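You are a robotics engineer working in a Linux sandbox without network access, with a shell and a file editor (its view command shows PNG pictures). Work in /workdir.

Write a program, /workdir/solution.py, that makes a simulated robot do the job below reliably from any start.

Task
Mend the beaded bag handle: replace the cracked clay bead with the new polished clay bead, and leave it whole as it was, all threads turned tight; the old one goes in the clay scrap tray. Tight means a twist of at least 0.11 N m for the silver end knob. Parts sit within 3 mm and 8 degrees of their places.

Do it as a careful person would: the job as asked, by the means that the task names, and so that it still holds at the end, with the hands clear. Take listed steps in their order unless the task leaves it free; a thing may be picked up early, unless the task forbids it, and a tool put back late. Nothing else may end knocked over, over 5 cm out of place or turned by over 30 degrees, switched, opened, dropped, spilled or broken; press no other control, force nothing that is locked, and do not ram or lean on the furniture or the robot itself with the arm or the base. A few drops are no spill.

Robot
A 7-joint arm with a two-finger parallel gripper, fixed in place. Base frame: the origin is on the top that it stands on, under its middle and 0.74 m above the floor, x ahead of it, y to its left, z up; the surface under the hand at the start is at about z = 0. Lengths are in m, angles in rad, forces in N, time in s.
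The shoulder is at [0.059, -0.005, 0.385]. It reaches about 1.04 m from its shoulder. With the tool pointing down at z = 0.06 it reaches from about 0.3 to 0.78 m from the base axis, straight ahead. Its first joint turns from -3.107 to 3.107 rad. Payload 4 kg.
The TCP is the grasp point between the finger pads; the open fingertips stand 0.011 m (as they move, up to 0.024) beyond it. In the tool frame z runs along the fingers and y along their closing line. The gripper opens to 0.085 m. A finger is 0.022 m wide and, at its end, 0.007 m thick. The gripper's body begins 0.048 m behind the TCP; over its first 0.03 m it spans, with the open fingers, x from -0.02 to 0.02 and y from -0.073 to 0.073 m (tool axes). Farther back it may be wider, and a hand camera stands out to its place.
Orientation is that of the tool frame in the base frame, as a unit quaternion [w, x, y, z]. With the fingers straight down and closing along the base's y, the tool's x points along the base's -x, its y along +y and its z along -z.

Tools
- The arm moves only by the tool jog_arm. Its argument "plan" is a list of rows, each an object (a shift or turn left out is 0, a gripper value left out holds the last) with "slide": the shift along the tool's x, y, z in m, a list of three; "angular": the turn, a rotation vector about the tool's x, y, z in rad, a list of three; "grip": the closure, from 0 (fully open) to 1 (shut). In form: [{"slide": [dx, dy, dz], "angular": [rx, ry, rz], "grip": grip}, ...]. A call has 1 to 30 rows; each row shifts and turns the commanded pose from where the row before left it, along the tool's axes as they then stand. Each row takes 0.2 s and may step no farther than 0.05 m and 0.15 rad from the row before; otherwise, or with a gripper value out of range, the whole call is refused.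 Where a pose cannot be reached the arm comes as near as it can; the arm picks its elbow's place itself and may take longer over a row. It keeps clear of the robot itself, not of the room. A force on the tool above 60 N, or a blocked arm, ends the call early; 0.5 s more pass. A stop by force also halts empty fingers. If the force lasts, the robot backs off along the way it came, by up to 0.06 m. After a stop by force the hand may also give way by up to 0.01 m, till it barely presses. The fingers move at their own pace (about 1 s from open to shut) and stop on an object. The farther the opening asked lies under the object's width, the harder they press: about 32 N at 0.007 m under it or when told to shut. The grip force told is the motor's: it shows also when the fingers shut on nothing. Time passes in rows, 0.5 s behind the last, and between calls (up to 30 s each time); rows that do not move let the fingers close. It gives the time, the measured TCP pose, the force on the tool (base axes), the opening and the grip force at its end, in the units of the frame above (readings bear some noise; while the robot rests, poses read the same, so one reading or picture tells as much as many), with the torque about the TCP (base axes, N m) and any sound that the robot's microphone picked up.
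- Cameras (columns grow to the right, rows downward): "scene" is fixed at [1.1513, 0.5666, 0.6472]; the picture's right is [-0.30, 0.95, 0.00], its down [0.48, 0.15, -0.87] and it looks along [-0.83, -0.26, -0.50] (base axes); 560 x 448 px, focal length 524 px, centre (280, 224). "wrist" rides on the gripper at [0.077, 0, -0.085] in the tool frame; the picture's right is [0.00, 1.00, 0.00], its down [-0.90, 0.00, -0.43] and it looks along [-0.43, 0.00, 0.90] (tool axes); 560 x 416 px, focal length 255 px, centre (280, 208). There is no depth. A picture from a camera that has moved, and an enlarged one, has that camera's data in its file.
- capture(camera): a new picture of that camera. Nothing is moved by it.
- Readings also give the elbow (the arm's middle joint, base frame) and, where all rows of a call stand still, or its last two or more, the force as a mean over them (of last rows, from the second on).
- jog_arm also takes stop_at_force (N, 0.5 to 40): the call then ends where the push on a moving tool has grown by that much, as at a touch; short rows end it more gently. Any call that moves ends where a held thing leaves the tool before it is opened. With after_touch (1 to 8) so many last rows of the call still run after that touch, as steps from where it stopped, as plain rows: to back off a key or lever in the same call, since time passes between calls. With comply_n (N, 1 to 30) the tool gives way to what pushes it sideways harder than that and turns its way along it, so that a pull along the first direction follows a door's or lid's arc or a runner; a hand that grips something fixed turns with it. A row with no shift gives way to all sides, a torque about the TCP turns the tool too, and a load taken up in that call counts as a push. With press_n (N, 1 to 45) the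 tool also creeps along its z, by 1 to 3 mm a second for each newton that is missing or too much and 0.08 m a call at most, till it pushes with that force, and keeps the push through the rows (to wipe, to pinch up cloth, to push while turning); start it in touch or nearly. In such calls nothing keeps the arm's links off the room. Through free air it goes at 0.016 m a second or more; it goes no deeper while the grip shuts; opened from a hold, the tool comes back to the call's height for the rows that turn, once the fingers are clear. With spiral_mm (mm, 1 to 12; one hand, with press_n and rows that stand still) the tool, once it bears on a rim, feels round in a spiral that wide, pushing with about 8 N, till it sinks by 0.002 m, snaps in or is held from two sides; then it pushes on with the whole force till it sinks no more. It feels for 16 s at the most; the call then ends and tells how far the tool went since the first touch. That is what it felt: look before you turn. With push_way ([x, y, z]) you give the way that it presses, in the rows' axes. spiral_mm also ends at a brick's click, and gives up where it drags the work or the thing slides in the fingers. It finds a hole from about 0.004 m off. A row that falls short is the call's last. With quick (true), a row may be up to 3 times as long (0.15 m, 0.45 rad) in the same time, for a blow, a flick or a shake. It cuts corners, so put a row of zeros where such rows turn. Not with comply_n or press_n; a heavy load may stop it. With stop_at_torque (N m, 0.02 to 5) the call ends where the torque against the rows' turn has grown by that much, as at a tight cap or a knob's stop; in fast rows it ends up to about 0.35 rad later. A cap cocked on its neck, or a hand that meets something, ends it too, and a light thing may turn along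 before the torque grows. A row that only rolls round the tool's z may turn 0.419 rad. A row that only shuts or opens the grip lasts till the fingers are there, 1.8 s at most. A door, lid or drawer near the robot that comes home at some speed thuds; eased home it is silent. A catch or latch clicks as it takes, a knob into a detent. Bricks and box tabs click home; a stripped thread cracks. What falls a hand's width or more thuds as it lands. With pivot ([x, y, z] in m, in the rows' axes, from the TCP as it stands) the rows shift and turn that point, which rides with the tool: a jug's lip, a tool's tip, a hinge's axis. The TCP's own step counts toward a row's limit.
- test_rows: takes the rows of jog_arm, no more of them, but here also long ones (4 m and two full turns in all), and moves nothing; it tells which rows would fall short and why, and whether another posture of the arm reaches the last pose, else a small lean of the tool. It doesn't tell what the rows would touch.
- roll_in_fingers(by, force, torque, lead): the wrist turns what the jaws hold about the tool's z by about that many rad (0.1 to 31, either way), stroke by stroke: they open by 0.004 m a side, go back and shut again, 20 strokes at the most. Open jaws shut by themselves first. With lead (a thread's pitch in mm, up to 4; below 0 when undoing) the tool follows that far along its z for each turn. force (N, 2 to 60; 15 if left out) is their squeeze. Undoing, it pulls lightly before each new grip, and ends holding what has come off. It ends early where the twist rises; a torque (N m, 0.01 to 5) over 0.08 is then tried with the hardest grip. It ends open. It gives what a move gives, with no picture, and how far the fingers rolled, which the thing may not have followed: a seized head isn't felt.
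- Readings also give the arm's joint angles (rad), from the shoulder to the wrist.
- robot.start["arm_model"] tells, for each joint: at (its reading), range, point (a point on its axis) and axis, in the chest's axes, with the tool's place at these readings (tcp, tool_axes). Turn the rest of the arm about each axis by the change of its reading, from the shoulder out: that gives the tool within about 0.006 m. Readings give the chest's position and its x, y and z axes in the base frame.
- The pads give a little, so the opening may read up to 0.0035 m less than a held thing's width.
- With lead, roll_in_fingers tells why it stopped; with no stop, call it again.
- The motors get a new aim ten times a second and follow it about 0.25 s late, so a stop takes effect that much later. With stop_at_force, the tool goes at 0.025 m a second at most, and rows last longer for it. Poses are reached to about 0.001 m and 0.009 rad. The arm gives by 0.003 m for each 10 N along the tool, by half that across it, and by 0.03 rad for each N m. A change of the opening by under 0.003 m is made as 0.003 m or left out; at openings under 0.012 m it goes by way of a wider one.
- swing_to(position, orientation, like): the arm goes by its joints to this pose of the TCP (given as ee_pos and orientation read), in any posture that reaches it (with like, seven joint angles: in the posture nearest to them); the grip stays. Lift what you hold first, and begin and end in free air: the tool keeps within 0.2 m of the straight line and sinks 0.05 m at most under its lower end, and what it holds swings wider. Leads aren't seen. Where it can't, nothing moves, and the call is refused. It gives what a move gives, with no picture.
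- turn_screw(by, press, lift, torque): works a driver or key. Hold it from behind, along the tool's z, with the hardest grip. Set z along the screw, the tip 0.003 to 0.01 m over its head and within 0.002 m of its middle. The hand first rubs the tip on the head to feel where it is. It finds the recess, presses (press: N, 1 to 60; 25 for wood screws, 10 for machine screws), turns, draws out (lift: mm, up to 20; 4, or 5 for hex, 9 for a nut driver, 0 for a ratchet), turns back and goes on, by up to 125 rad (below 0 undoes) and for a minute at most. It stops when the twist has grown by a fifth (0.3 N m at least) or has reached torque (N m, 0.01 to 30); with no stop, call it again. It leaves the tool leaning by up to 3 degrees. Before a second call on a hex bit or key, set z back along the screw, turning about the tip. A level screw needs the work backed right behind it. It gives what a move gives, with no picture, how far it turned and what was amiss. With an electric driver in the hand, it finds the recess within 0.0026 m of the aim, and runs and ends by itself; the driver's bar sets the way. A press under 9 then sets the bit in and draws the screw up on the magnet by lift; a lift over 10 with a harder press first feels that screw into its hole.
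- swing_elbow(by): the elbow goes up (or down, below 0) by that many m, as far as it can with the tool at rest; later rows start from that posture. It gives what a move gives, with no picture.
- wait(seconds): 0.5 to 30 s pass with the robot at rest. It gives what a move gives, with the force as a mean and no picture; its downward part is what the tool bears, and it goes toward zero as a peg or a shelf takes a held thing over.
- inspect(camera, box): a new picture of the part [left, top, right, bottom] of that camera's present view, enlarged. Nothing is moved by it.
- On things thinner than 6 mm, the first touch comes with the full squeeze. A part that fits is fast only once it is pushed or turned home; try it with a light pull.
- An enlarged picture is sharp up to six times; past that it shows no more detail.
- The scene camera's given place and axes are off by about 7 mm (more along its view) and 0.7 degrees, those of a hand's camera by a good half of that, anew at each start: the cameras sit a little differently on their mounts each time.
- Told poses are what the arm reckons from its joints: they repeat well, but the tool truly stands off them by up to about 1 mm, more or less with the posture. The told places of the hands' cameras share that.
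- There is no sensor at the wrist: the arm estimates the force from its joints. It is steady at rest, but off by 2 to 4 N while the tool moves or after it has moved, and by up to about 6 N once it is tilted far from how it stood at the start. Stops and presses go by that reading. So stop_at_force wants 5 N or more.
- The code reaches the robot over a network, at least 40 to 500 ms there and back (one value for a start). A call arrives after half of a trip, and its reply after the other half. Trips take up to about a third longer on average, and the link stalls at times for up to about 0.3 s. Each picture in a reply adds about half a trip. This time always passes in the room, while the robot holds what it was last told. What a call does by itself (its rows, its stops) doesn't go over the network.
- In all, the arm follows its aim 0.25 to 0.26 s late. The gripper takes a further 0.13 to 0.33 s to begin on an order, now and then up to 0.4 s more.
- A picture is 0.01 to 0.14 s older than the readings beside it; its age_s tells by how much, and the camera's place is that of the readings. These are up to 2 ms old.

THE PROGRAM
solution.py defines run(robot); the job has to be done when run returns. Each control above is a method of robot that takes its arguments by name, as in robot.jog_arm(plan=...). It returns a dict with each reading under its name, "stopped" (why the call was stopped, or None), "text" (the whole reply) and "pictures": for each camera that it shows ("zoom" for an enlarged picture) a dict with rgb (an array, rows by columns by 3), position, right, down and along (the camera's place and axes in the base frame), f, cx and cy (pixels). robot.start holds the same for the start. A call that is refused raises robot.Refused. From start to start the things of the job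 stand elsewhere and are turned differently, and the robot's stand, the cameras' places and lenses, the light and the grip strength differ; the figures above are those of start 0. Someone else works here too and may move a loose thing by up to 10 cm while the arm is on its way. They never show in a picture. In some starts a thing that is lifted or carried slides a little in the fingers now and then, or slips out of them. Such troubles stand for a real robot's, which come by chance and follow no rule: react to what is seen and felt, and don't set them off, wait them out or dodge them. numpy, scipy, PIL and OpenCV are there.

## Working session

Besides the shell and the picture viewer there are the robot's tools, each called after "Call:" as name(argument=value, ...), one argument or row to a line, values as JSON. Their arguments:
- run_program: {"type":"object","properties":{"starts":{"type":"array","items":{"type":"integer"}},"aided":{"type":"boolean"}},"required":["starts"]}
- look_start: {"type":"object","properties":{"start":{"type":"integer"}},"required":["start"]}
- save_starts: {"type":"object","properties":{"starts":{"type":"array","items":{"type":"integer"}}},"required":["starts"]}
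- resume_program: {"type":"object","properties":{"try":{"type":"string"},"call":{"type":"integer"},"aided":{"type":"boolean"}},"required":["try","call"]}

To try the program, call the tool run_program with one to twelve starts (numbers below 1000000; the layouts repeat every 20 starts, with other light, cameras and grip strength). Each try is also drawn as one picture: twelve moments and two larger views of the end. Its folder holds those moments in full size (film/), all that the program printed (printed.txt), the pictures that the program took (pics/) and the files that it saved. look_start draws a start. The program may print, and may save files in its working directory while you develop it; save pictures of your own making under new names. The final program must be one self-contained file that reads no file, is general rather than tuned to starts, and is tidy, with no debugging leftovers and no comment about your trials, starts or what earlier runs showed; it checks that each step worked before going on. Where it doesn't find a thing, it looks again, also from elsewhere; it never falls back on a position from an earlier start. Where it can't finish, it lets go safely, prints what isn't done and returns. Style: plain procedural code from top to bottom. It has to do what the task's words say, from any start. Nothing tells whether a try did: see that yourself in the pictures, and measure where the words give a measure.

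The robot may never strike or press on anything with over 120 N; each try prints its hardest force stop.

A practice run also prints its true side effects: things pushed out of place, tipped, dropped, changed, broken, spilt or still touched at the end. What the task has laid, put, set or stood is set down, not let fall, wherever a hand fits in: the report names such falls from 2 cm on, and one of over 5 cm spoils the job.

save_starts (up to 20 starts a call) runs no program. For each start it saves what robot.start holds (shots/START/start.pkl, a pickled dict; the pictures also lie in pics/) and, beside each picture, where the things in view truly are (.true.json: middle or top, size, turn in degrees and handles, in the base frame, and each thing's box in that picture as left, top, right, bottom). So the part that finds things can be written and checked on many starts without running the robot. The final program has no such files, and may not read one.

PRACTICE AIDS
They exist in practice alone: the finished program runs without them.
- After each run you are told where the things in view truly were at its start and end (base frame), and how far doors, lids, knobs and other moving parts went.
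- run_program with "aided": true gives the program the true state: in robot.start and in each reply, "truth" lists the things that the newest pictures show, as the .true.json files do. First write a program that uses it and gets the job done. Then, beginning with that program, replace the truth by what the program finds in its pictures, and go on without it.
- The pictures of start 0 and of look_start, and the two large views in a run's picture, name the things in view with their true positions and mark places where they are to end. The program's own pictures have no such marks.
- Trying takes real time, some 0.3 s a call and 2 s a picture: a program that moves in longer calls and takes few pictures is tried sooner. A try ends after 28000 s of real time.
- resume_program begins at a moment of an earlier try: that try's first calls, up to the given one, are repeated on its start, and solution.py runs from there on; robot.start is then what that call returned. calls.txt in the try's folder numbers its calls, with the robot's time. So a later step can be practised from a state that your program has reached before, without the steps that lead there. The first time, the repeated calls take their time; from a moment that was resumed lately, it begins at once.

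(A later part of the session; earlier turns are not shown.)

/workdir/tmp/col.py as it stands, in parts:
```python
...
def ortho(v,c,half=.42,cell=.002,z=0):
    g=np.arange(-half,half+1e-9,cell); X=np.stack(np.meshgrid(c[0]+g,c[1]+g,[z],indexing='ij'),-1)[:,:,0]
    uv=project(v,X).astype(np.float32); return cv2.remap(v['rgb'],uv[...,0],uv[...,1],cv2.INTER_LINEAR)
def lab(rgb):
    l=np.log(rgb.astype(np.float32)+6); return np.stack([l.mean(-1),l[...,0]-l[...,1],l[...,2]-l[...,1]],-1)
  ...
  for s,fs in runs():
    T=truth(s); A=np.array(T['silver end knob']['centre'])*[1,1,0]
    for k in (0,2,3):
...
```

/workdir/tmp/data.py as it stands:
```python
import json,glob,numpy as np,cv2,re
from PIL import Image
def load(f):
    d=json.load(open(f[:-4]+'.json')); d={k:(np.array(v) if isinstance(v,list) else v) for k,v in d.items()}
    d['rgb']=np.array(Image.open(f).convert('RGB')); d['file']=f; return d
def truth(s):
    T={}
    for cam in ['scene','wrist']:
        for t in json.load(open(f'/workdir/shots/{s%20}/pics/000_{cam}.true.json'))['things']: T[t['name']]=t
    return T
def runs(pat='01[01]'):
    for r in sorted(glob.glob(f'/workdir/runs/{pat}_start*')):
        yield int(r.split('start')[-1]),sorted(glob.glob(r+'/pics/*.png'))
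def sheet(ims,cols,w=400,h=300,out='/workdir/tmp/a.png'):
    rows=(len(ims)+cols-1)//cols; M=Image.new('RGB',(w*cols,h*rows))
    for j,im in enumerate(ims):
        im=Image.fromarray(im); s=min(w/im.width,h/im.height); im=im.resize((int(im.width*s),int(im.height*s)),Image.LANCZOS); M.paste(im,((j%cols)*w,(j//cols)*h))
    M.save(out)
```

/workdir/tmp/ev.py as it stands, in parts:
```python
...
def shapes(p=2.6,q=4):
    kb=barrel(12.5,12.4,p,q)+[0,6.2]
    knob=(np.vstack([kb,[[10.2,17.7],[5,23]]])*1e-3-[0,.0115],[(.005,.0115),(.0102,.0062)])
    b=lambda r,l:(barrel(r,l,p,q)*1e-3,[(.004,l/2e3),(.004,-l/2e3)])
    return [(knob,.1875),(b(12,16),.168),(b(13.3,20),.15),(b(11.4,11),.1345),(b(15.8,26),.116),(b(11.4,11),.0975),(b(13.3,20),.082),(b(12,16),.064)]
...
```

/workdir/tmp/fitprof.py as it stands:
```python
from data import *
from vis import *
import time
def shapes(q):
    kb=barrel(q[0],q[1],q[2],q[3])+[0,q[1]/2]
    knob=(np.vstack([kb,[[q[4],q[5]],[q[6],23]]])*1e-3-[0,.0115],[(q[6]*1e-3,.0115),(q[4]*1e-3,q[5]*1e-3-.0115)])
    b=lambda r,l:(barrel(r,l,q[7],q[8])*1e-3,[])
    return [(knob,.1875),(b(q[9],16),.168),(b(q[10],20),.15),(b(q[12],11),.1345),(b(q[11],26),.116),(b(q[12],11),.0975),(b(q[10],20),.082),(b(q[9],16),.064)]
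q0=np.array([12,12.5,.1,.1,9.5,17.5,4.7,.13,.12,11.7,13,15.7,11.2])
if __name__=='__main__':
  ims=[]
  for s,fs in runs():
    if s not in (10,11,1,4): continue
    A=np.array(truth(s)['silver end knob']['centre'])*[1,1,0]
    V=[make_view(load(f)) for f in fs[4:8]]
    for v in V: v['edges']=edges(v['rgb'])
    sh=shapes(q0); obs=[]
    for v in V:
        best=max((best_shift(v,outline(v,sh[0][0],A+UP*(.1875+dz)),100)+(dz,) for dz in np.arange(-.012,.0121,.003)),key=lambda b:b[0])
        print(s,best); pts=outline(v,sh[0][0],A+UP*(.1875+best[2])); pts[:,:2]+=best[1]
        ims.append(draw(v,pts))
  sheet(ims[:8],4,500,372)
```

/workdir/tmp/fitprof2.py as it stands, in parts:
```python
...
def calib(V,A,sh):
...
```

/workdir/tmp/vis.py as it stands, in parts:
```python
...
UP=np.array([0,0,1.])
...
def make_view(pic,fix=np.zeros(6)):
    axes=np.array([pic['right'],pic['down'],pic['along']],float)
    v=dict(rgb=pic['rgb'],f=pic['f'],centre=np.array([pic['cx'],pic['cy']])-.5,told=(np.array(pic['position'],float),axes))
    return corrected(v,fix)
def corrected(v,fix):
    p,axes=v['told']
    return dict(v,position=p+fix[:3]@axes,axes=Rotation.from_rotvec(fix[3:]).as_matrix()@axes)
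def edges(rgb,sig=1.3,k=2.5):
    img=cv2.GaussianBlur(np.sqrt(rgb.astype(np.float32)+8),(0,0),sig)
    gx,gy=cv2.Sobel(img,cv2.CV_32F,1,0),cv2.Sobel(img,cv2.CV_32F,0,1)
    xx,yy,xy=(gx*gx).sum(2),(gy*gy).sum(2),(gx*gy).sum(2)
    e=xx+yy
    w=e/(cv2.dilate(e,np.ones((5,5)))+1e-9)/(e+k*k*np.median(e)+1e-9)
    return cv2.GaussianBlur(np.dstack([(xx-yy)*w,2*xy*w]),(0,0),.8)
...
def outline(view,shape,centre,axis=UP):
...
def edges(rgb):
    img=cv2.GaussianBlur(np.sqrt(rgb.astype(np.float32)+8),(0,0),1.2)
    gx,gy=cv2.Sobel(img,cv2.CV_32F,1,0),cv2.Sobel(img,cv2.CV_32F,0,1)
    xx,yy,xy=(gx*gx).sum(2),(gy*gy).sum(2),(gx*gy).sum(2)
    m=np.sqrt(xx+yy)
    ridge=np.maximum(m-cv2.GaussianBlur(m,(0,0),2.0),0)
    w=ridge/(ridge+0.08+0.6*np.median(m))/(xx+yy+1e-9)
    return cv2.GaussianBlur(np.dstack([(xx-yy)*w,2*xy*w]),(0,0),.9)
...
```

```bash
cd /workdir/tmp && python3 -c "
from data import *
ims=[]
for s,fs in runs():
    if s in (1,11,16,19):
        for k in (2,3,4,8): ims.append(load(fs[k])['rgb'])
sheet(ims,4,500,372)
"; ls ../runs/006_start17/pics | wc -l; head -50 ../runs/006_start17/calls.txt
```

```text
36
1 3.3 s jog_arm
2 6.0 s jog_arm
3 6.2 s inspect
4 6.5 s capture
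5 55.9 s roll_in_fingers
6 56.1 s inspect
7 95.7 s roll_in_fingers
8 95.9 s inspect
9 137.0 s roll_in_fingers
10 137.2 s inspect
11 177.5 s roll_in_fingers
12 177.7 s inspect
13 178.0 s capture
14 217.7 s roll_in_fingers
15 217.9 s inspect
16 257.9 s roll_in_fingers
17 258.1 s inspect
18 267.9 s roll_in_fingers
19 268.1 s inspect
20 270.1 s jog_arm
21 273.0 s jog_arm
22 275.5 s jog_arm
23 277.0 s jog_arm
24 278.9 s jog_arm
25 279.8 s jog_arm
26 280.7 s jog_arm
27 281.6 s jog_arm
28 283.7 s jog_arm
29 285.0 s jog_arm
30 286.2 s jog_arm
31 286.4 s inspect
32 288.2 s jog_arm
33 289.8 s jog_arm
34 290.6 s jog_arm
35 291.6 s jog_arm
36 292.5 s jog_arm
37 293.4 s jog_arm
38 293.6 s inspect
39 295.5 s jog_arm
40 296.4 s jog_arm
41 297.4 s jog_arm
42 298.3 s jog_arm
43 298.5 s capture
44 298.8 s inspect
45 300.9 s jog_arm
46 302.4 s jog_arm
47 302.6 s inspect
48 303.8 s jog_arm
49 305.3 s jog_arm
50 307.2 s jog_arm
```

View /workdir/tmp/a.png

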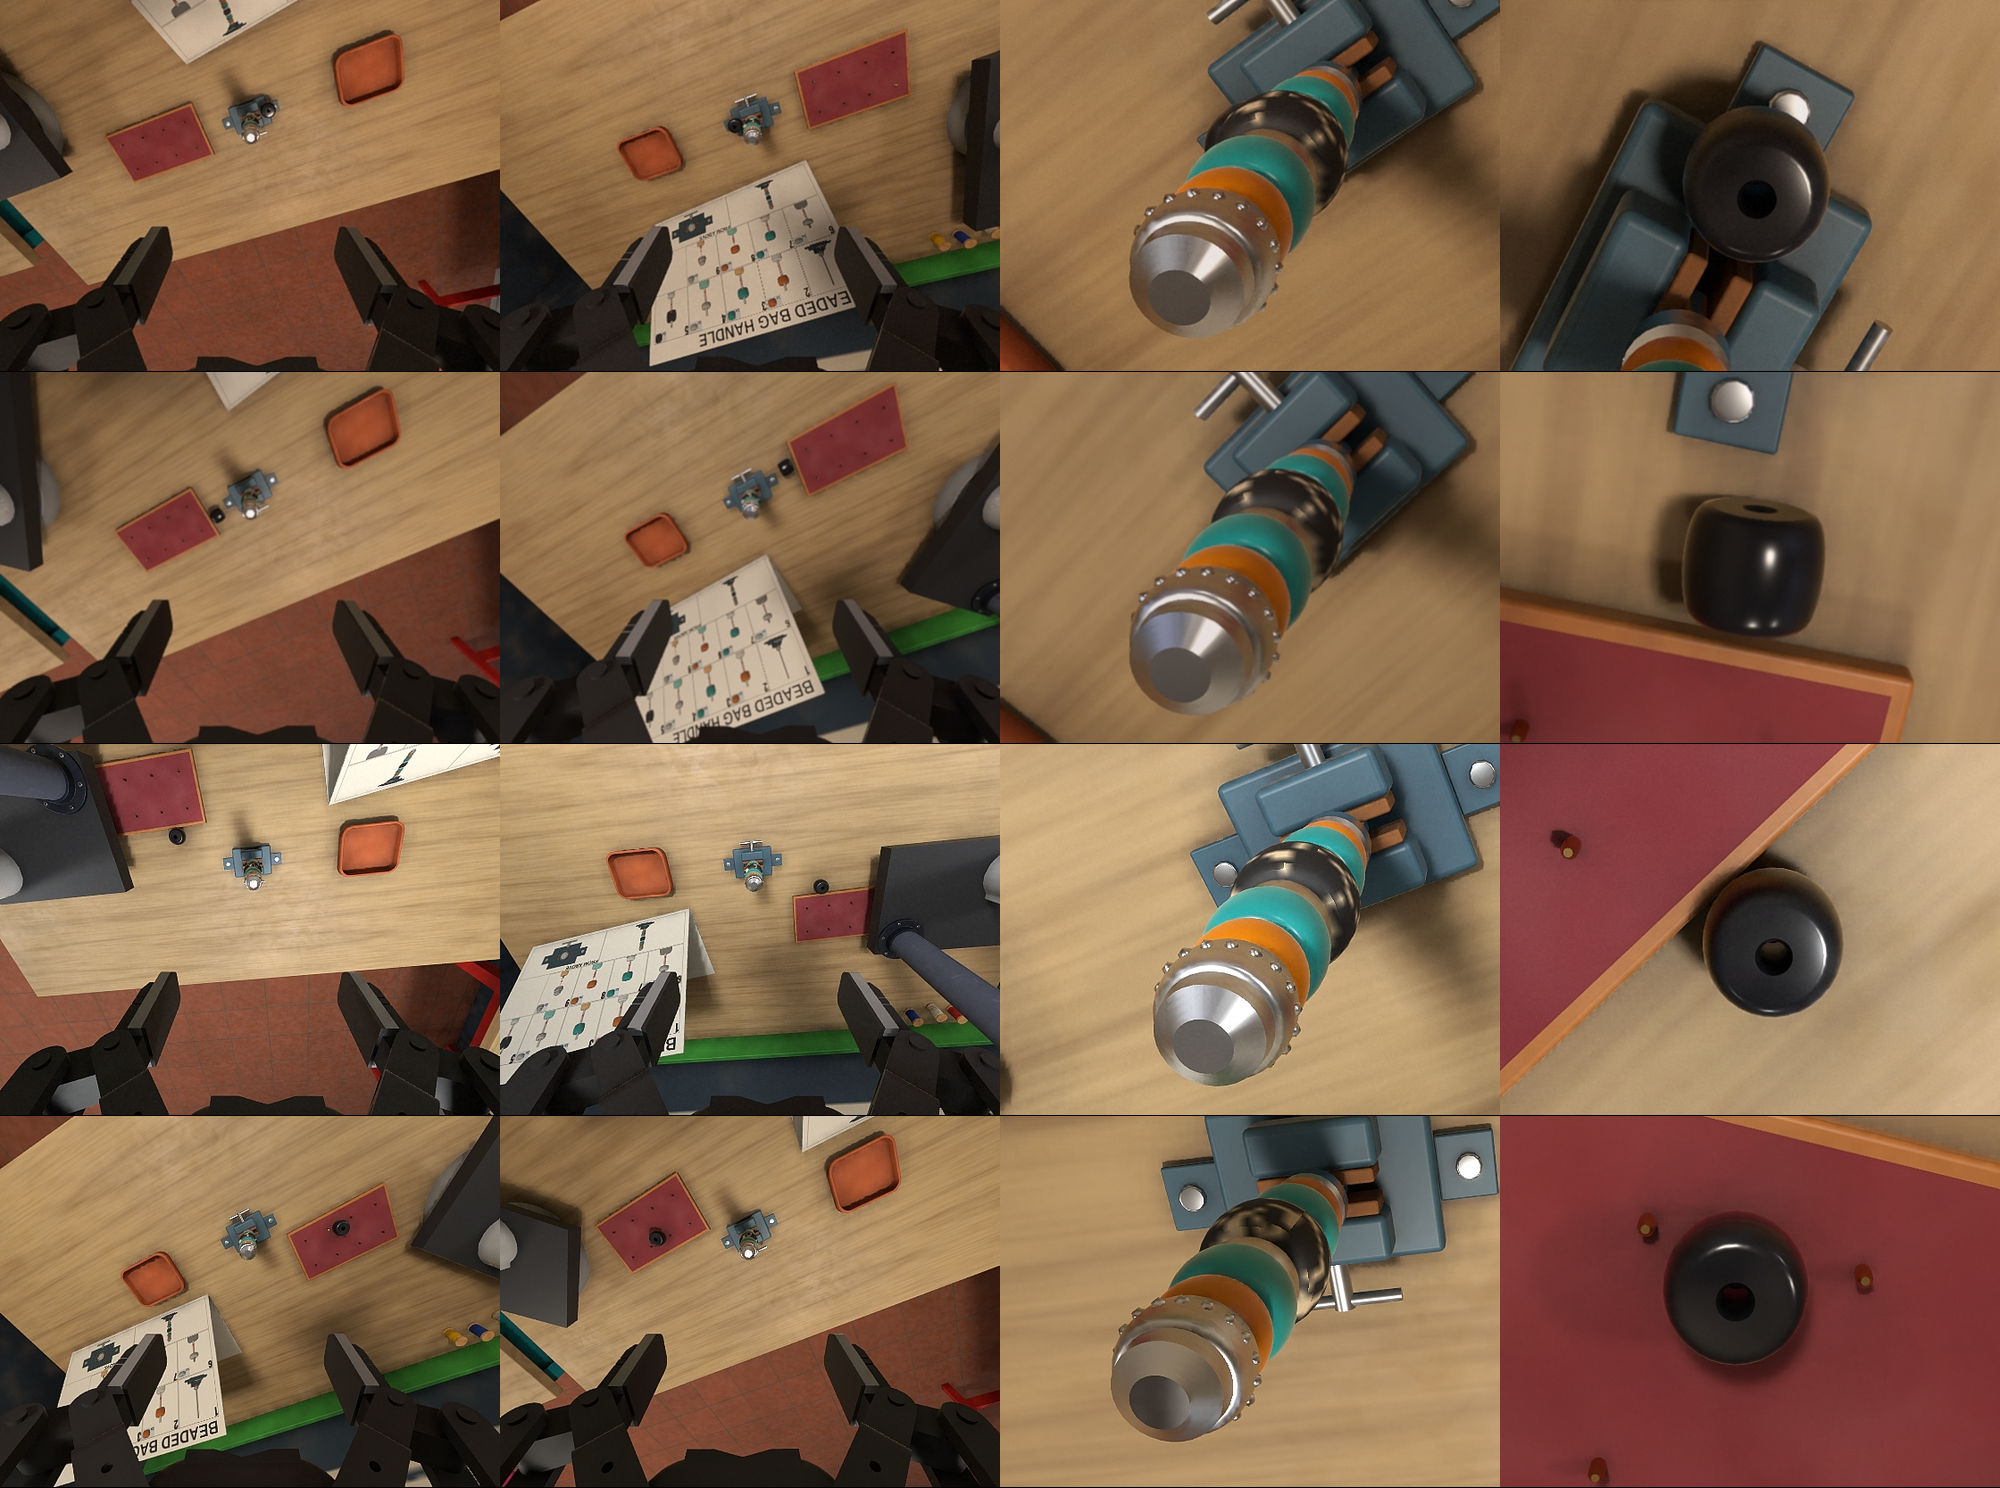

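```bash
cd /workdir/tmp && cat > c2.py <<'E'
from col import *
from fitprof2 import calib
from ev import shapes
import pickle
St={}
out={}
for s,fs in runs():
    T=truth(s); A=np.array(T['silver end knob']['centre'])*[1,1,0]
    v=make_view(load(fs[2])); o=ortho(v,A); L=lab(o); w=np.median(L[130:290,130:290][o[130:290,130:290].sum(2)>0],0)
    V=[make_view(load(f)) for f in fs[4:8]]
    for v in V: v['edges']=edges(v['rgb'])
    sh=shapes(6,3); x,e=calib(V,A,[((s_[0],s_[1] if i==0 else []),z) for i,(s_,z) in enumerate(sh)])
    out[s]=x; A=A+[x[0],x[1],0]
    for v in V:
        v=corrected(v,x[2:]); taken=np.zeros(v['rgb'].shape[:2],np.uint8); I=lab(cv2.GaussianBlur(v['rgb'],(0,0),2))-w
        for n,(shp,z) in zip(['knob','amber','turq','spacer','cracked'],sh):
            m=np.zeros_like(taken); cv2.fillConvexPoly(m,outline(v,shp,A+UP*z)[:90,:2].astype(np.int32),1)
            k=cv2.erode(m&~taken&1,np.ones((5,5)))>0; taken|=m
            if k.sum()>20: St.setdefault(n,[]).append(np.median(I[k],0))
    v=make_view(load(fs[2]),x[2:]); I=lab(cv2.GaussianBlur(v['rgb'],(0,0),1))-w
    f=I.reshape(-1,3); top=I[:230].reshape(-1,3)
    for n,k in [('vice',(top[:,1]<-.35)&(top[:,1]>-.9)&(top[:,0]>-1.3)),('crimson',(top[:,1]>.55)&(top[:,2]>.3))]:
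        if k.sum()>20: St.setdefault(n,[]).append(np.median(top[k],0))
    for kk in (2,3):
        I=lab(cv2.GaussianBlur(load(fs[kk])['rgb'],(0,0),1))-w; f=I.reshape(-1,3); k=(f[:,2]>.2)&(f[:,0]>-.3)&(abs(f[:,1]+.1)<.2)
        if k.sum()>2000: St.setdefault('leaf',[]).append(np.median(f[k],0))
pickle.dump(out,open('fix.pkl','wb'))
for n,a in St.items(): a=np.array(a); print(n,len(a),np.round(a.min(0),2),np.round(np.median(a,0),2),np.round(a.max(0),2))
E
python3 c2.py; python3 -c "
from data import *
fs=sorted(glob.glob('../runs/006_start17/pics/*.png'))
print([f[-14:] for f in fs])
sheet([load(f)['rgb'] for f in fs[-10:]],5,400,300)"
```

```text
knob 72 [-0.51 -0.12  0.13] [-0.24 -0.09  0.18] [ 0.   -0.06  0.22]
amber 72 [-0.9   0.24 -1.14] [-0.63  0.36 -0.68] [-0.23  0.4  -0.28]
turq 72 [-0.89 -1.12  0.1 ] [-0.53 -0.9   0.2 ] [-0.07 -0.65  0.28]
spacer 72 [-0.69 -0.04 -0.06] [-0.4   0.01  0.  ] [0.06 0.06 0.09]
cracked 72 [-1.27 -0.1   0.04] [-0.94 -0.06  0.12] [-0.42 -0.02  0.22]
vice 18 [-0.96 -0.42  0.19] [-0.74 -0.39  0.33] [ 0.05 -0.36  0.4 ]
crimson 18 [-0.7   0.59  0.31] [-0.57  0.6   0.32] [-0.52  0.62  0.34]
leaf 33 [-0.16 -0.19  0.21] [ 0.33 -0.13  0.23] [ 0.42 -0.12  0.25]
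['s/042_zoom.png', 's/050_zoom.png', '/055_scene.png', 's/056_zoom.png', 's/059_zoom.png', 's/070_zoom.png', 's/077_zoom.png', 's/082_zoom.png', 's/086_zoom.png', 's/096_zoom.png', 's/104_zoom.png', 's/109_zoom.png', 's/112_zoom.png', 's/123_zoom.png', 's/130_zoom.png', 's/136_zoom.png', 's/139_zoom.png', 's/146_zoom.png']
```

View /workdir/tmp/a.png

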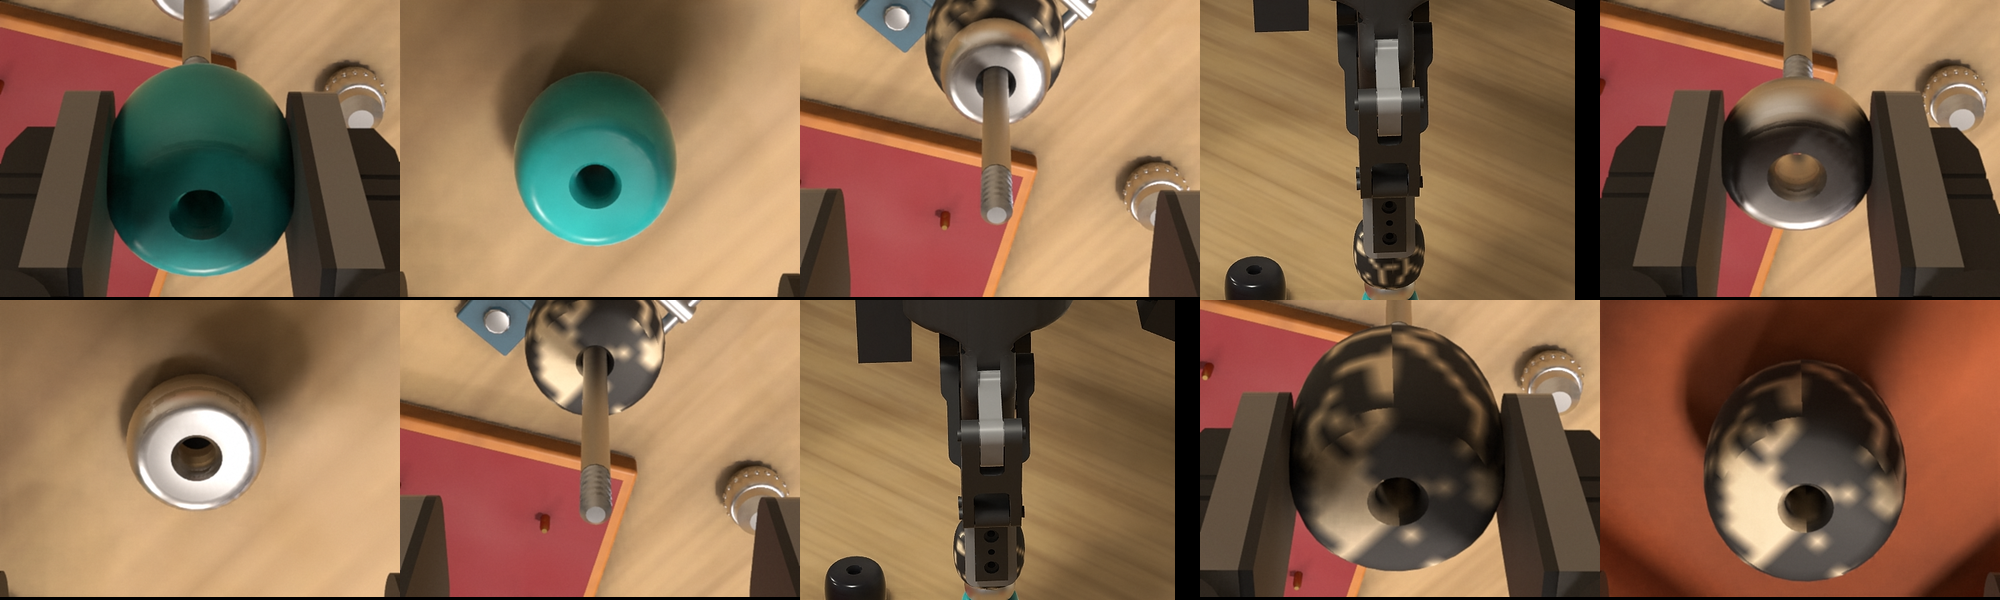

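```bash
cd /workdir && ls runs/006_start17 runs/012_start17; head -c 3500 runs/006_start17/printed.txt; echo; echo -----; cat runs/012_start17/printed.txt | cut -c1-330 | head -40; echo ----; tail -25 solution.py; echo; cut -c1-420 runs/009_start17/printed.txt | head -24
```

```text
runs/006_start17:
calls.txt
film
film.png
pics
printed.txt
solution.py

runs/012_start17:
calls.txt
film
film.png
pics
printed.txt
solution.py
down knob | t: 283.7 ; p: [0.46, -0.28, 0.024] ; force: [-2.0, -0.5, 0.9] ; moment: [0.29, -0.36, -0.19] ; w: 0.0238 ; gf: 22.0 ; stopped in row 7: the force on the tool changed by as much as was asked; the commanded pose now lies on the row's line, as far along as the tool got
   T silver end knob [0.46, -0.281, 0.012] 7.0 0
  err [ 0.  -0.7  0.6] [-2. -1.  1.]
  err [ 0.5 -0.1 -0.7] [-2. -1.  1.]
  err [-0.4  0.8  0.7] [-2. -1.  1.]
  fin [-0.2 -0.8 -0.8] [ 9. -1. -1.]
  err [ 0.5 -0.2  0.2] [-2. -1. -1.]
  err [-0.1  0.7  0. ] [-2. -1. -1.]
  err [ 0.  -1.1  0.3] [-2. -1. -1.]
  fin [ 0.1  0.7 -0.2] [-2. -1. -1.]
at amber | t: 298.3 ; p: [0.5001, -0.1543, 0.1853] ; force: [-0.7, -2.6, 0.3] ; moment: [0.37, -0.06, -0.14] ; w: 0.0446 ; gf: 0.1
grip | t: 300.9 ; p: [0.5, -0.1543, 0.1853] ; force: [-0.1, -2.1, 0.6] ; mean force: [-0.2, -2.17, 0.53] ; moment: [0.31, 0.02, -0.24] ; w: 0.023 ; gf: 21.5
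up | t: 302.4 ; p: [0.5002, -0.1553, 0.2207] ; force: [0.5, -0.5, -1.6] ; moment: [0.01, 0.12, -0.3] ; w: 0.023 ; gf: 21.1
   T amber bead [0.5, -0.156, 0.203] 1.0 0
down amber | t: 312.2 ; p: [0.52, -0.2805, 0.0255] ; force: [0.0, -1.7, -0.4] ; moment: [0.45, -0.02, -0.2] ; w: 0.023 ; gf: 21.2 ; stopped in row 6: the force on the tool changed by as much as was asked; the commanded pose now lies on the row's line, as far along as the tool got
   T amber bead [0.519, -0.281, 0.008] 2.0 0
  err [ 1.  -0.8  0.8] [-3.  1.  1.]
  err [-0.8  0.3  0. ] [-2. -7.  1.]
  err [ 0.  -0.8  0. ] [-1.  4.  1.]
  fin [ 0.1  1.1 -0.5] [-3.  1.  1.]
  err [-1.1 -0.4  0.1] [ 6.  2. -1.]
  err [ 0.7 -0.2  0.2] [ 6.  2. -1.]
  err [-0.2  1.1 -0.6] [-2. -7. -1.]
  fin [-0.3 -0.8  0.8] [-3.  1. -1.]
at turq | t: 329.4 ; p: [0.4997, -0.1558, 0.1663] ; force: [0.5, 0.7, -0.2] ; moment: [-0.03, 0.02, -0.15] ; w: 0.0446 ; gf: 0.0
grip | t: 331.8 ; p: [0.4996, -0.1557, 0.1663] ; force: [0.2, 0.8, -0.2] ; mean force: [0.31, 0.76, -0.07] ; moment: [-0.01, 0.02, -0.16] ; w: 0.0259 ; gf: 21.4
up | t: 333.8 ; p: [0.5002, -0.155, 0.2205] ; force: [-0.2, -2.1, -1.3] ; moment: [0.41, 0.15, -0.34] ; w: 0.0259 ; gf: 21.3
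   T turquoise bead [0.501, -0.155, 0.204] 1.0 0
down turq | t: 345.0 ; p: [0.5798, -0.28, 0.0267] ; force: [0.1, -0.1, -0.3] ; moment: [0.14, 0.26, -0.08] ; w: 0.0259 ; gf: 21.7 ; stopped in row 7: the force on the tool changed by as much as was asked; the commanded pose now lies on the row's line, as far along as the tool got
   T turquoise bead [0.581, -0.28, 0.01] 1.0 0
  err [ 1.1  0.5 -0.5] [0. 0. 1.]
  err [-0.4 -0.6 -0.4] [ 4. -0.  1.]
  err [-1.1  0.4  0.7] [ 3. -1.  1.]
  fin [ 0.6  0.4 -0.4] [-6. -2.  1.]
  err [ 0.  -0.6 -0.2] [ 1. -2.  1.]
  err [-0.4 -0.2  0.1] [2. 1. 1.]
  err [0.4 0.8 0.4] [2. 1. 1.]
  fin [ 0.  -0.6  0.4] [2. 1. 1.]
at spacer | t: 362.3 ; p: [0.5, -0.1556, 0.1549] ; force: [-0.2, -0.7, -0.7] ; moment: [0.21, 0.14, -0.17] ; w: 0.0446 ; gf: 0.0
grip | t: 364.6 ; p: [0.4999, -0.1555, 0.1549] ; force: [-0.7, -0.4, -0.7] ; mean force: [-0.7, -0.43, -0.49] ; moment: [0.19, 0.07, -0.18] ; w: 0.022 ; gf: 21.0
up | t: 366.8 ; p: [0.5001, -0.1544, 0.2207] ; force: [-0.1, -0.7, 0.2] ; moment: [0.25, 0.07, -0.44] ; w: 0.022 ; gf: 21.3
   T silver spacer bead [0.5, -0.155, 0.2] 3.0 0
down spacer | t: 376.7 ; p: [0.6409, -0.2799, 0.0257] ; force: [-1.8, -0.6, 6.8] ; moment: [0.49, 0.1, -0.2] ; w: 0.022 ; gf: 21.0
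   T silver spacer bead [0.641, -0.28, 0.006] 4.0 0
  err [0.5 0.3 0.8] [ 2.  1. -1.]
  err [-0.7 -0.1 -0.8] [ 3. -1. -1.]
  err [1.
-----
{'stopped': None, 'text': 'every row is in reach', 'every row is in reach': ''}
{'stopped': None, 'text': 'would fall short: row 2 (row 2: joint 4 at its end (1 is at the shoulder); short by 0.359 m and 0.0 rad; no clear posture reaches the last pose from here)', 'would fall short': 'row 2 (row 2: joint 4 at its end (1 is at the shoulder); short by 0.359 m and 0.0 rad; no clear posture reaches the last pose
{'stopped': None, 'text': "would fall short: row 2, 3 (row 2: the arm would meet the robot's body; short by 0.025 m and 0.0 rad; no clear posture reaches the last pose from here)", 'would fall short': "row 2, 3 (row 2: the arm would meet the robot's body; short by 0.025 m and 0.0 rad; no clear posture reaches the last pose from 
{'stopped': None, 'text': 'every row is in reach', 'every row is in reach': ''}
0.001 foot [-1.000e-04  0.000e+00  1.815e-01]
0.002 foot [0.0006 0.0003 0.1849]
spiral | t: 578.7 ; p: [0.5018, -0.1527, 0.2029] ; force: [0.2, -0.8, 7.7] ; mean force: [-0.97, -2.68, 6.79] ; moment: [-0.03, 0.13, -0.04] ; w: 0.0238 ; gf: 21.9 ; the tool went since the first touch: [0.0008, 0.0019, -0.0075]
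   foot [0.0018 0.0023 0.1774]
0.0035 foot [ 0.0034 -0.0004  0.1851]
spiral | t: 588.5 ; p: [0.5013, -0.1534, 0.2051] ; force: [-1.0, -0.5, -0.5] ; mean force: [-1.2, -1.25, 5.89] ; moment: [0.03, -0.11, -0.14] ; w: 0.0238 ; gf: 20.9 ; the tool went since the first touch: [-0.0023, 0.002, -0.0054] ; stopped in row 3: it sank and bears again, or is held from two sides; the commanded pose is now th
   foot [0.0013 0.0016 0.1796]
spiral when in | t: 605.8 ; p: [0.5019, -0.153, 0.2014] ; force: [-1.0, -1.7, 7.7] ; mean force: [-1.35, -0.79, 7.33] ; moment: [0.36, 0.15, -0.15] ; w: 0.0238 ; gf: 21.1 ; the tool went since the first touch: [0.0004, 0.0003, -0.0039]
pull0 | t: 608.4 ; p: [0.5016, -0.153, 0.2012] ; force: [4.8, 0.2, -1.8] ; moment: [0.43, -0.05, -0.35] ; w: 0.0238 ; gf: 20.7
turn | t: 614.2 ; p: [0.4995, -0.1567, 0.2008] ; force: [-4.1, -5.4, 3.8] ; moment: [0.03, 0.04, -0.26] ; w: 0.0238 ; gf: 20.7
pull1 | t: 616.3 ; p: [0.4994, -0.1567, 0.2008] ; force: [0.5, 0.0, -0.6] ; moment: [0.14, 0.09, -0.28] ; w: 0.0238 ; gf: 20.5 ; stopped in row 7: the force on the tool changed by as much as was asked; the commanded pose now lies on the row's line, as far along as the tool got
   T silver end knob [0.5, -0.155, 0.192] -134.0 0
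----
    u,v=proj(pic,X); hv=h*H/W
    u=np.clip(u,h,W-h); v=np.clip(v,hv,H-hv)
    return S['robot'].inspect(camera=cam,box=[int(u-h),int(v-hv),int(u+h),int(v+hv)])
def brief(tag,r=None):
    r=r or S['r']
    print(tag,'|',' ; '.join(l for l in r['text'].split('\n') if not l.startswith(('chest','elbow','joint a','joints a','truth','orient'))).replace('grip_width','w').replace('grasp_force','gf').replace('ee_pos','p'))
def tr(r,names,zmin=-1):
    for t in r.get('truth',[]):
        if any(n in t['name'] for n in names) and 'centre' in t and not (.05<t['centre'][2]<.1): print('   T',t['name'],t.get('centre'),t.get('yaw'),t.get('tilt'))
def run(robot):
    S['robot']=robot; S['r']=robot.start
    A=np.array([.5,-.155,0]); Z=np.array([0,0,1.]); R=down(-2.4); hold=.0255
    for rows in ([{'slide':[0,0,-.1]}],[{'slide':[0,0,-.1]},{'slide':(R.T@[.6,0,0]).tolist()}],[{'slide':[0,0,-.1]},{'slide':(R.T@[-.36,.155,0]).tolist()},{'slide':[0,0,.2]}],[{'angular':[0,0,-3.1]}]):
        t=robot.test_rows(plan=rows); print({k:v for k,v in t.items() if k not in ('truth','pictures')})
    for off in (.001,.002,.0035):
        go(A+Z*(hold+.192),R); B=A+[off,0,0]; go(B+Z*(hold+.192),R); fine(B+Z*(hold+.192),R,n=1)
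        r=go(B+Z*(hold+.176),R,step=.002,stop_at_force=6); print(off,'foot',np.round(pos()-A-Z*hold,4))
        if pos()[2]-hold>.183: 
            jog([{}]*3,press_n=8,spiral_mm=5); brief('spiral'); print('   foot',np.round(pos()-A-Z*hold,4))
    r=jog([{}]*3,press_n=8,spiral_mm=5); brief('spiral when in')
    go(A+Z*pos()[2],R); 
    r=go(pos()+Z*.004,step=.001,stop_at_force=7); brief('pull0')
    r=go(pos()-Z*.008,step=.002,stop_at_force=6); 
    jog([{'angular':[0,0,.35]}]*7,press_n=4); brief('turn')
    r=go(pos()+Z*.006,step=.001,stop_at_force=7); brief('pull1'); tr(zoom('scene',A+Z*.18,47),['knob'])

roll 0.15 | t: 729.0 ; p: [0.5001, -0.1548, 0.2004] ; force: [-1.2, -1.1, -0.9] ; mean force: [-1.19, -1.16, -0.87] ; moment: [0.18, -0.2, -0.29] ; w: 0.0356 ; gf: 0.1 ; fingers rolled: 0.035 ; strokes: 2 ; stopped: the twist at the wrist rose to the torque asked for
   T amber bead [0.5, -0.155, 0.168] 57.0 0
   T silver end knob [0.5, -0.155, 0.187] 4.0 0
roll 0.20 | t: 741.4 ; p: [0.4997, -0.1555, 0.2002] ; force: [0.3, -2.2, 0.2] ; mean force: [0.25, -2.34, 0.23] ; moment: [0.14, 0.08, -0.16] ; w: 0.0356 ; gf: 0.1 ; fingers rolled: 0.017 ; strokes: 2 ; stopped: the twist at the wrist rose to the torque asked for
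   T amber bead [0.5, -0.155, 0.168] 57.0 0
   T silver end knob [0.5, -0.155, 0.187] -6.0 0
roll 0.25 | t: 753.5 ; p: [0.4995, -0.1557, 0.2] ; force: [0.0, -1.8, 0.1] ; mean force: [0.16, -1.84, 0.06] ; moment: [0.31, 0.04, -0.08] ; w: 0.036 ; gf: 0.1 ; fingers rolled: 0.035 ; strokes: 2 ; stopped: the twist at the wrist rose to the torque asked for
   T amber bead [0.5, -0.155, 0.168] 57.0 0
   T silver end knob [0.5, -0.155, 0.187] -11.0 0
roll 0.30 | t: 767.3 ; p: [0.4994, -0.1553, 0.1995] ; force: [-0.6, -1.6, -0.1] ; mean force: [-0.57, -1.61, -0.19] ; moment: [0.2, -0.11, -0.25] ; w: 0.036 ; gf: 0.0 ; fingers rolled: 0.628 ; strokes: 2 ; stopped: the twist at the wrist rose to the torque asked for
   T amber bead [0.5, -0.155, 0.168] 57.0 0
   T silver end knob [0.5, -0.155, 0.187] -12.0 0
roll 0.40 | t: 783.0 ; p: [0.4999, -0.155, 0.199] ; force: [-0.9, -0.8, -1.3] ; mean force: [-1.07, -0.6, -1.27] ; moment: [0.24, -0.07, -0.27] ; w: 0.036 ; gf: 0.0 ; fingers rolled: 1.501 ; strokes: 2
   T amber bead [0.5, -0.155, 0.168] 57.0 0
   T silver end knob [0.5, -0.155, 0.187] -13.0 0
roll 0.50 | t: 798.3 ; p: [0.4997, -0.155, 0.1988] ; force: [-0.3, -1.5, 0.3] ; mean force: [-0.27, -1.48, 0.18] ; moment: [0.35, -0.09, -0.11] ; w: 0.0364 ; gf: 0.0 ; fingers rolled: 1.501 ; strokes: 2
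   T amber bead [0.5, -0.155, 0.168] 57.0 0
   T silver end knob [0.5, -0.155, 0.187] -13.0 0
```

```bash
cd /workdir && tail -30 runs/005_start17/solution.py; cut -c1-400 runs/005_start17/printed.txt | head -24; echo; tail -32 runs/007_start17/solution.py; grep -a -E "roll|knob" runs/007_start17/printed.txt | cut -c1-400 | tail -14; tail -16 runs/008_start17/solution.py; cut -c1-400 runs/008_start17/printed.txt | grep -v "   T"
```

```text
    for i in range(n):
        row={'slide':(Rc.T@(P-p0)/n).tolist(),'angular':(rv/n).tolist()}
        if grip is not None:row['grip']=grip
        rows.append(row);Rc=Rc@Rot.from_rotvec(rv/n).as_matrix()
    for i in range(0,n,30): r=robot.jog_arm(plan=rows[i:i+30],**kw)
    return r
def zoom(robot,cam,pic,X,h):
    u,v=proj(pic,X); H,W=pic['rgb'].shape[:2]; hv=h*H/W
    u=np.clip(u,h,W-h); v=np.clip(v,hv,H-hv)
    return robot.inspect(camera=cam,box=[int(u-h),int(v-hv),int(u+h),int(v+hv)])
def G(w): return float(np.clip(1-w/0.085,0,1))
def brief(tag,r):
    print(tag,'|',' ; '.join(l for l in r['text'].split('\n') if not l.startswith(('chest','elbow','joint a','truth'))))
def tr(r,names):
    for t in r.get('truth',[]):
        if any(n in t['name'] for n in names): print('   T',t['name'],t.get('centre'),t.get('yaw'),t.get('tilt'))
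def run(robot):
    r=robot.start
    A=np.array([.5,-.155,0]);K=A+[0,0,.187]
    sc=robot.capture(camera='scene')['pictures']['scene']
    for i in range(6):
        r=robot.roll_in_fingers(by=-6.28,lead=-0.8)
        brief('roll',r); print(r['stopped'])
        z=zoom(robot,'scene',sc,K,47); tr(z,['knob'])
        if r['grip_width']<.027: break
    r=go(robot,r,np.array(r['ee_pos'])+[0,0,.03],step=.005)
    brief('up',r)
    z=zoom(robot,'scene',sc,K,47); tr(z,['knob'])
    c=robot.capture(camera='wrist')
    zoom(robot,'wrist',c['pictures']['wrist'],A+[0,0,.195],70)
roll | t: 217.7 ; ee_pos: [0.5002, -0.1545, 0.2023] ; orientation: [-0.002, 0.955, 0.296, -0.004] ; force: [-0.1, -0.6, -0.7] ; mean force: [-0.26, -0.57, -0.69] ; moment: [0.24, 0.08, -0.17] ; grip_width: 0.0356 ; grasp_force: 0.0 ; fingers rolled: -6.283 ; strokes: 4
None
   T silver end knob [0.5, -0.155, 0.191] -2.0 0
roll | t: 257.9 ; ee_pos: [0.5004, -0.1546, 0.203] ; orientation: [-0.003, 0.956, 0.293, -0.005] ; force: [-0.2, -2.2, -0.4] ; mean force: [-0.27, -2.2, -0.38] ; moment: [0.36, -0.15, -0.25] ; grip_width: 0.0356 ; grasp_force: 0.0 ; fingers rolled: -6.283 ; strokes: 4
None
   T silver end knob [0.5, -0.155, 0.192] -2.0 0
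roll | t: 267.9 ; ee_pos: [0.4995, -0.1544, 0.2087] ; orientation: [-0.006, -0.121, 0.993, 0.004] ; force: [-2.2, -1.2, 0.2] ; moment: [0.32, -0.14, -0.2] ; grip_width: 0.0238 ; grasp_force: 21.9 ; fingers rolled: -2.793 ; strokes: 2 ; stopped: it has come off its thread and is still held
it has come off its thread and is still held
   T silver end knob [0.5, -0.155, 0.198] 157.0 1
up | t: 270.1 ; ee_pos: [0.4989, -0.155, 0.239] ; orientation: [-0.005, -0.121, 0.993, 0.004] ; force: [0.5, -2.2, 0.0] ; moment: [0.49, -0.06, -0.22] ; grip_width: 0.0238 ; grasp_force: 22.0 ; joints allow a turn about the tool's z of: [6.283, -0.349]
   T silver end knob [0.5, -0.155, 0.228] 157.0 1

    else:
        R=rot(S['r']); pic=dict(position=pos()+R@[.077,0,-.085],right=R[:,1],down=R@[-.903,0,-.43],along=R@[-.43,0,.903],f=255.1,cx=280,cy=208); H,W=416,560
    u,v=proj(pic,X); hv=h*H/W
    u=np.clip(u,h,W-h); v=np.clip(v,hv,H-hv)
    return S['robot'].inspect(camera=cam,box=[int(u-h),int(v-hv),int(u+h),int(v+hv)])
def brief(tag,r=None):
    r=r or S['r']
    print(tag,'|',' ; '.join(l for l in r['text'].split('\n') if not l.startswith(('chest','elbow','joint a','joints a','truth','orient'))).replace('grip_width','w').replace('grasp_force','gf').replace('ee_pos','p'))
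def tr(r,names,zmin=-1):
    for t in r.get('truth',[]):
        if any(n in t['name'] for n in names) and 'centre' in t and not (.05<t['centre'][2]<.1): print('   T',t['name'],t.get('centre'),t.get('yaw'),t.get('tilt'))
def run(robot):
    S['robot']=robot; S['r']=robot.start
    A=np.array([.5,-.155,0]); Z=np.array([0,0,1.])
    R=down(-2.4)
    go(A+Z*.25,R); p=pos()
    for row in [[0,0,0]]*3+[[.0003,0,0]]*4+[[-.0003,0,0]]*4+[[0,.001,0],[0,-.001,0]]*2+[[0,0,.02],[0,0,-.02]]*2:
        jog([{'slide':row}]); print(row,np.round(R.T@(pos()-p)*1000,1),np.round(Rot.from_matrix(R.T@rot(S['r'])).as_rotvec()*1000))
    items=[('polished',(.374,-.116),.103,.026,.032,0.002),('spacer',(.641,-.28),.129,.011,.023,0.003),('turq',(.581,-.28),.14,.02,.027,0.004),('amber',(.519,-.281),.16,.016,.024,0.0015),('knob',(.46,-.281),.176,.023,.025,0)]
    for name,xy,foot,h,d,off in items:
        sp=np.array([*xy,0]); hold=.0255 if name!='polished' else .036
        go(sp+Z*.25,R,w=.045); go(sp+Z*.08,R); zoom('wrist',sp+Z*.01,50); go(sp+Z*hold,R,step=.01); grip(d-.008)
        go(sp+Z*.25,R); B=A+[off,0,0]
        go(B+Z*(hold+.192),R); fine(B+Z*(hold+.192),R,n=1); tr(zoom('wrist',pos()-Z*.018,60),[name])
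        r=go(B+Z*(hold+.178),R,step=.002,stop_at_force=6); brief('probe '+name); print('   foot',pos()[2]-hold)
        if name=='knob': break
        if r['stopped']:
            r=jog([{}]*3,press_n=8,spiral_mm=5); brief('spiral'); print('   foot',pos()[2]-hold)
        go(A+Z*(hold+foot+.006),R,step=.005,stop_at_force=10); brief('slid')
        go(A+Z*(hold+foot-.002),R,step=.002,stop_at_force=6); brief('seat'); grip(.045)
        go(A+Z*.25,R); tr(zoom('wrist',A+Z*.16,60),[name])
    tr(zoom('scene',A+Z*.18,47),['knob'])
   T silver end knob [0.5, -0.155, 0.204] 7.0 0
probe knob | t: 549.7 ; p: [0.4998, -0.1549, 0.2061] ; force: [0.7, -1.4, 0.7] ; moment: [0.31, 0.41, 0.11] ; w: 0.0238 ; gf: 21.2 ; stopped in row 8: the force on the tool changed by as much as was asked; the commanded pose now lies on the row's line, as far along as the tool got
   T silver end knob [0.5, -0.155, 0.192] 7.0 0
    for t in r.get('truth',[]):
        if any(n in t['name'] for n in names) and 'centre' in t and not (.05<t['centre'][2]<.1): print('   T',t['name'],t.get('centre'),t.get('yaw'),t.get('tilt'))
def run(robot):
    S['robot']=robot; S['r']=robot.start
    A=np.array([.5,-.155,0]); Z=np.array([0,0,1.])
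    def j7(): return S['r']['joint angles'][6]
    grip(.017)
    for k in range(5):
        n=int((j7()+2.8)/.4)
        jog([{'angular':[0,0,.4]}]*n,press_n=4,stop_at_torque=.25); brief('turn %d'%n); print(S['r']['joint angles'])
        grip(.034); tr(zoom('scene',A+Z*.18,47),['knob'])
        n=int((2.8-j7())/.4)
        jog([{'angular':[0,0,-.4]}]*n); brief('back'); grip(.017)
    for k in range(3):
        r=S['r']=robot.roll_in_fingers(by=12,lead=.8,torque=.15); brief('roll'); tr(zoom('scene',A+Z*.18,47),['knob'])
        if r['stopped']: break
turn 9 | t: 557.4 ; p: [0.5003, -0.1546, 0.2052] ; force: [-1.8, -0.3, 3.7] ; moment: [0.08, -0.1, 0.01] ; w: 0.0238 ; gf: 21.1
[0.082, 0.668, 0.656, 1.747, -0.508, 0.899, -2.065]
back | t: 564.4 ; p: [0.5011, -0.1551, 0.2035] ; force: [-0.8, -1.5, -0.3] ; moment: [0.53, -0.11, 0.02] ; w: 0.0335 ; gf: 0.1
turn 10 | t: 573.1 ; p: [0.5, -0.1543, 0.2024] ; force: [-1.9, -0.4, 5.7] ; moment: [0.14, 0.21, -0.22] ; w: 0.0241 ; gf: 20.9
[-0.459, 0.621, -0.178, 1.721, 0.136, 0.817, -1.836]
back | t: 579.8 ; p: [0.5008, -0.1549, 0.2009] ; force: [-0.8, -2.6, 0.9] ; moment: [0.32, -0.08, -0.11] ; w: 0.0338 ; gf: 0.1
turn 11 | t: 590.2 ; p: [0.5002, -0.1542, 0.2003] ; force: [-2.6, 0.5, 3.1] ; moment: [0.39, 0.06, -0.06] ; w: 0.0241 ; gf: 21.0
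[-0.536, 0.637, -0.295, 1.726, 0.236, 0.813, -1.92]
back | t: 597.0 ; p: [0.5007, -0.1548, 0.1989] ; force: [-0.3, -0.6, -0.9] ; moment: [0.21, -0.04, -0.16] ; w: 0.0338 ; gf: 0.1
turn 11 | t: 607.5 ; p: [0.5002, -0.1542, 0.198] ; force: [-3.0, 0.3, 3.3] ; moment: [0.28, 0.07, -0.08] ; w: 0.0238 ; gf: 21.3
[-0.543, 0.644, -0.307, 1.723, 0.248, 0.815, -1.934]
back | t: 614.1 ; p: [0.5007, -0.1545, 0.1957] ; force: [0.4, -0.5, -0.7] ; moment: [0.15, 0.05, -0.28] ; w: 0.0338 ; gf: 0.0
turn 11 | t: 618.7 ; p: [0.4998, -0.1551, 0.1969] ; force: [-2.0, -0.8, -0.3] ; moment: [-0.08, -0.07, -0.13] ; w: 0.0238 ; gf: 21.2 ; stopped in row 4: the torque grew by the amount asked; the commanded pose is now the measured one
[-0.965, 0.941, -1.115, 1.709, 0.932, 1.124, 0.874]
back | t: 622.5 ; p: [0.4999, -0.1551, 0.1969] ; force: [-0.3, 0.3, 0.7] ; moment: [-0.16, 0.05, -0.19] ; w: 0.0335 ; gf: 0.1
roll | t: 673.4 ; p: [0.5002, -0.1549, 0.1941] ; force: [-0.4, -1.6, -0.1] ; mean force: [-0.4, -1.61, -0.21] ; moment: [0.34, 0.05, -0.29] ; w: 0.0367 ; gf: 0.1 ; fingers rolled: 12.008 ; strokes: 5
roll | t: 716.1 ; p: [0.5002, -0.1556, 0.1929] ; force: [-1.5, -2.1, 0.3] ; mean force: [-1.54, -2.11, 0.25] ; moment: [0.31, -0.04, -0.02] ; w: 0.0356 ; gf: 0.0 ; fingers rolled: 7.732 ; strokes: 5 ; stopped: the twist at the wrist rose to the torque asked for
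```

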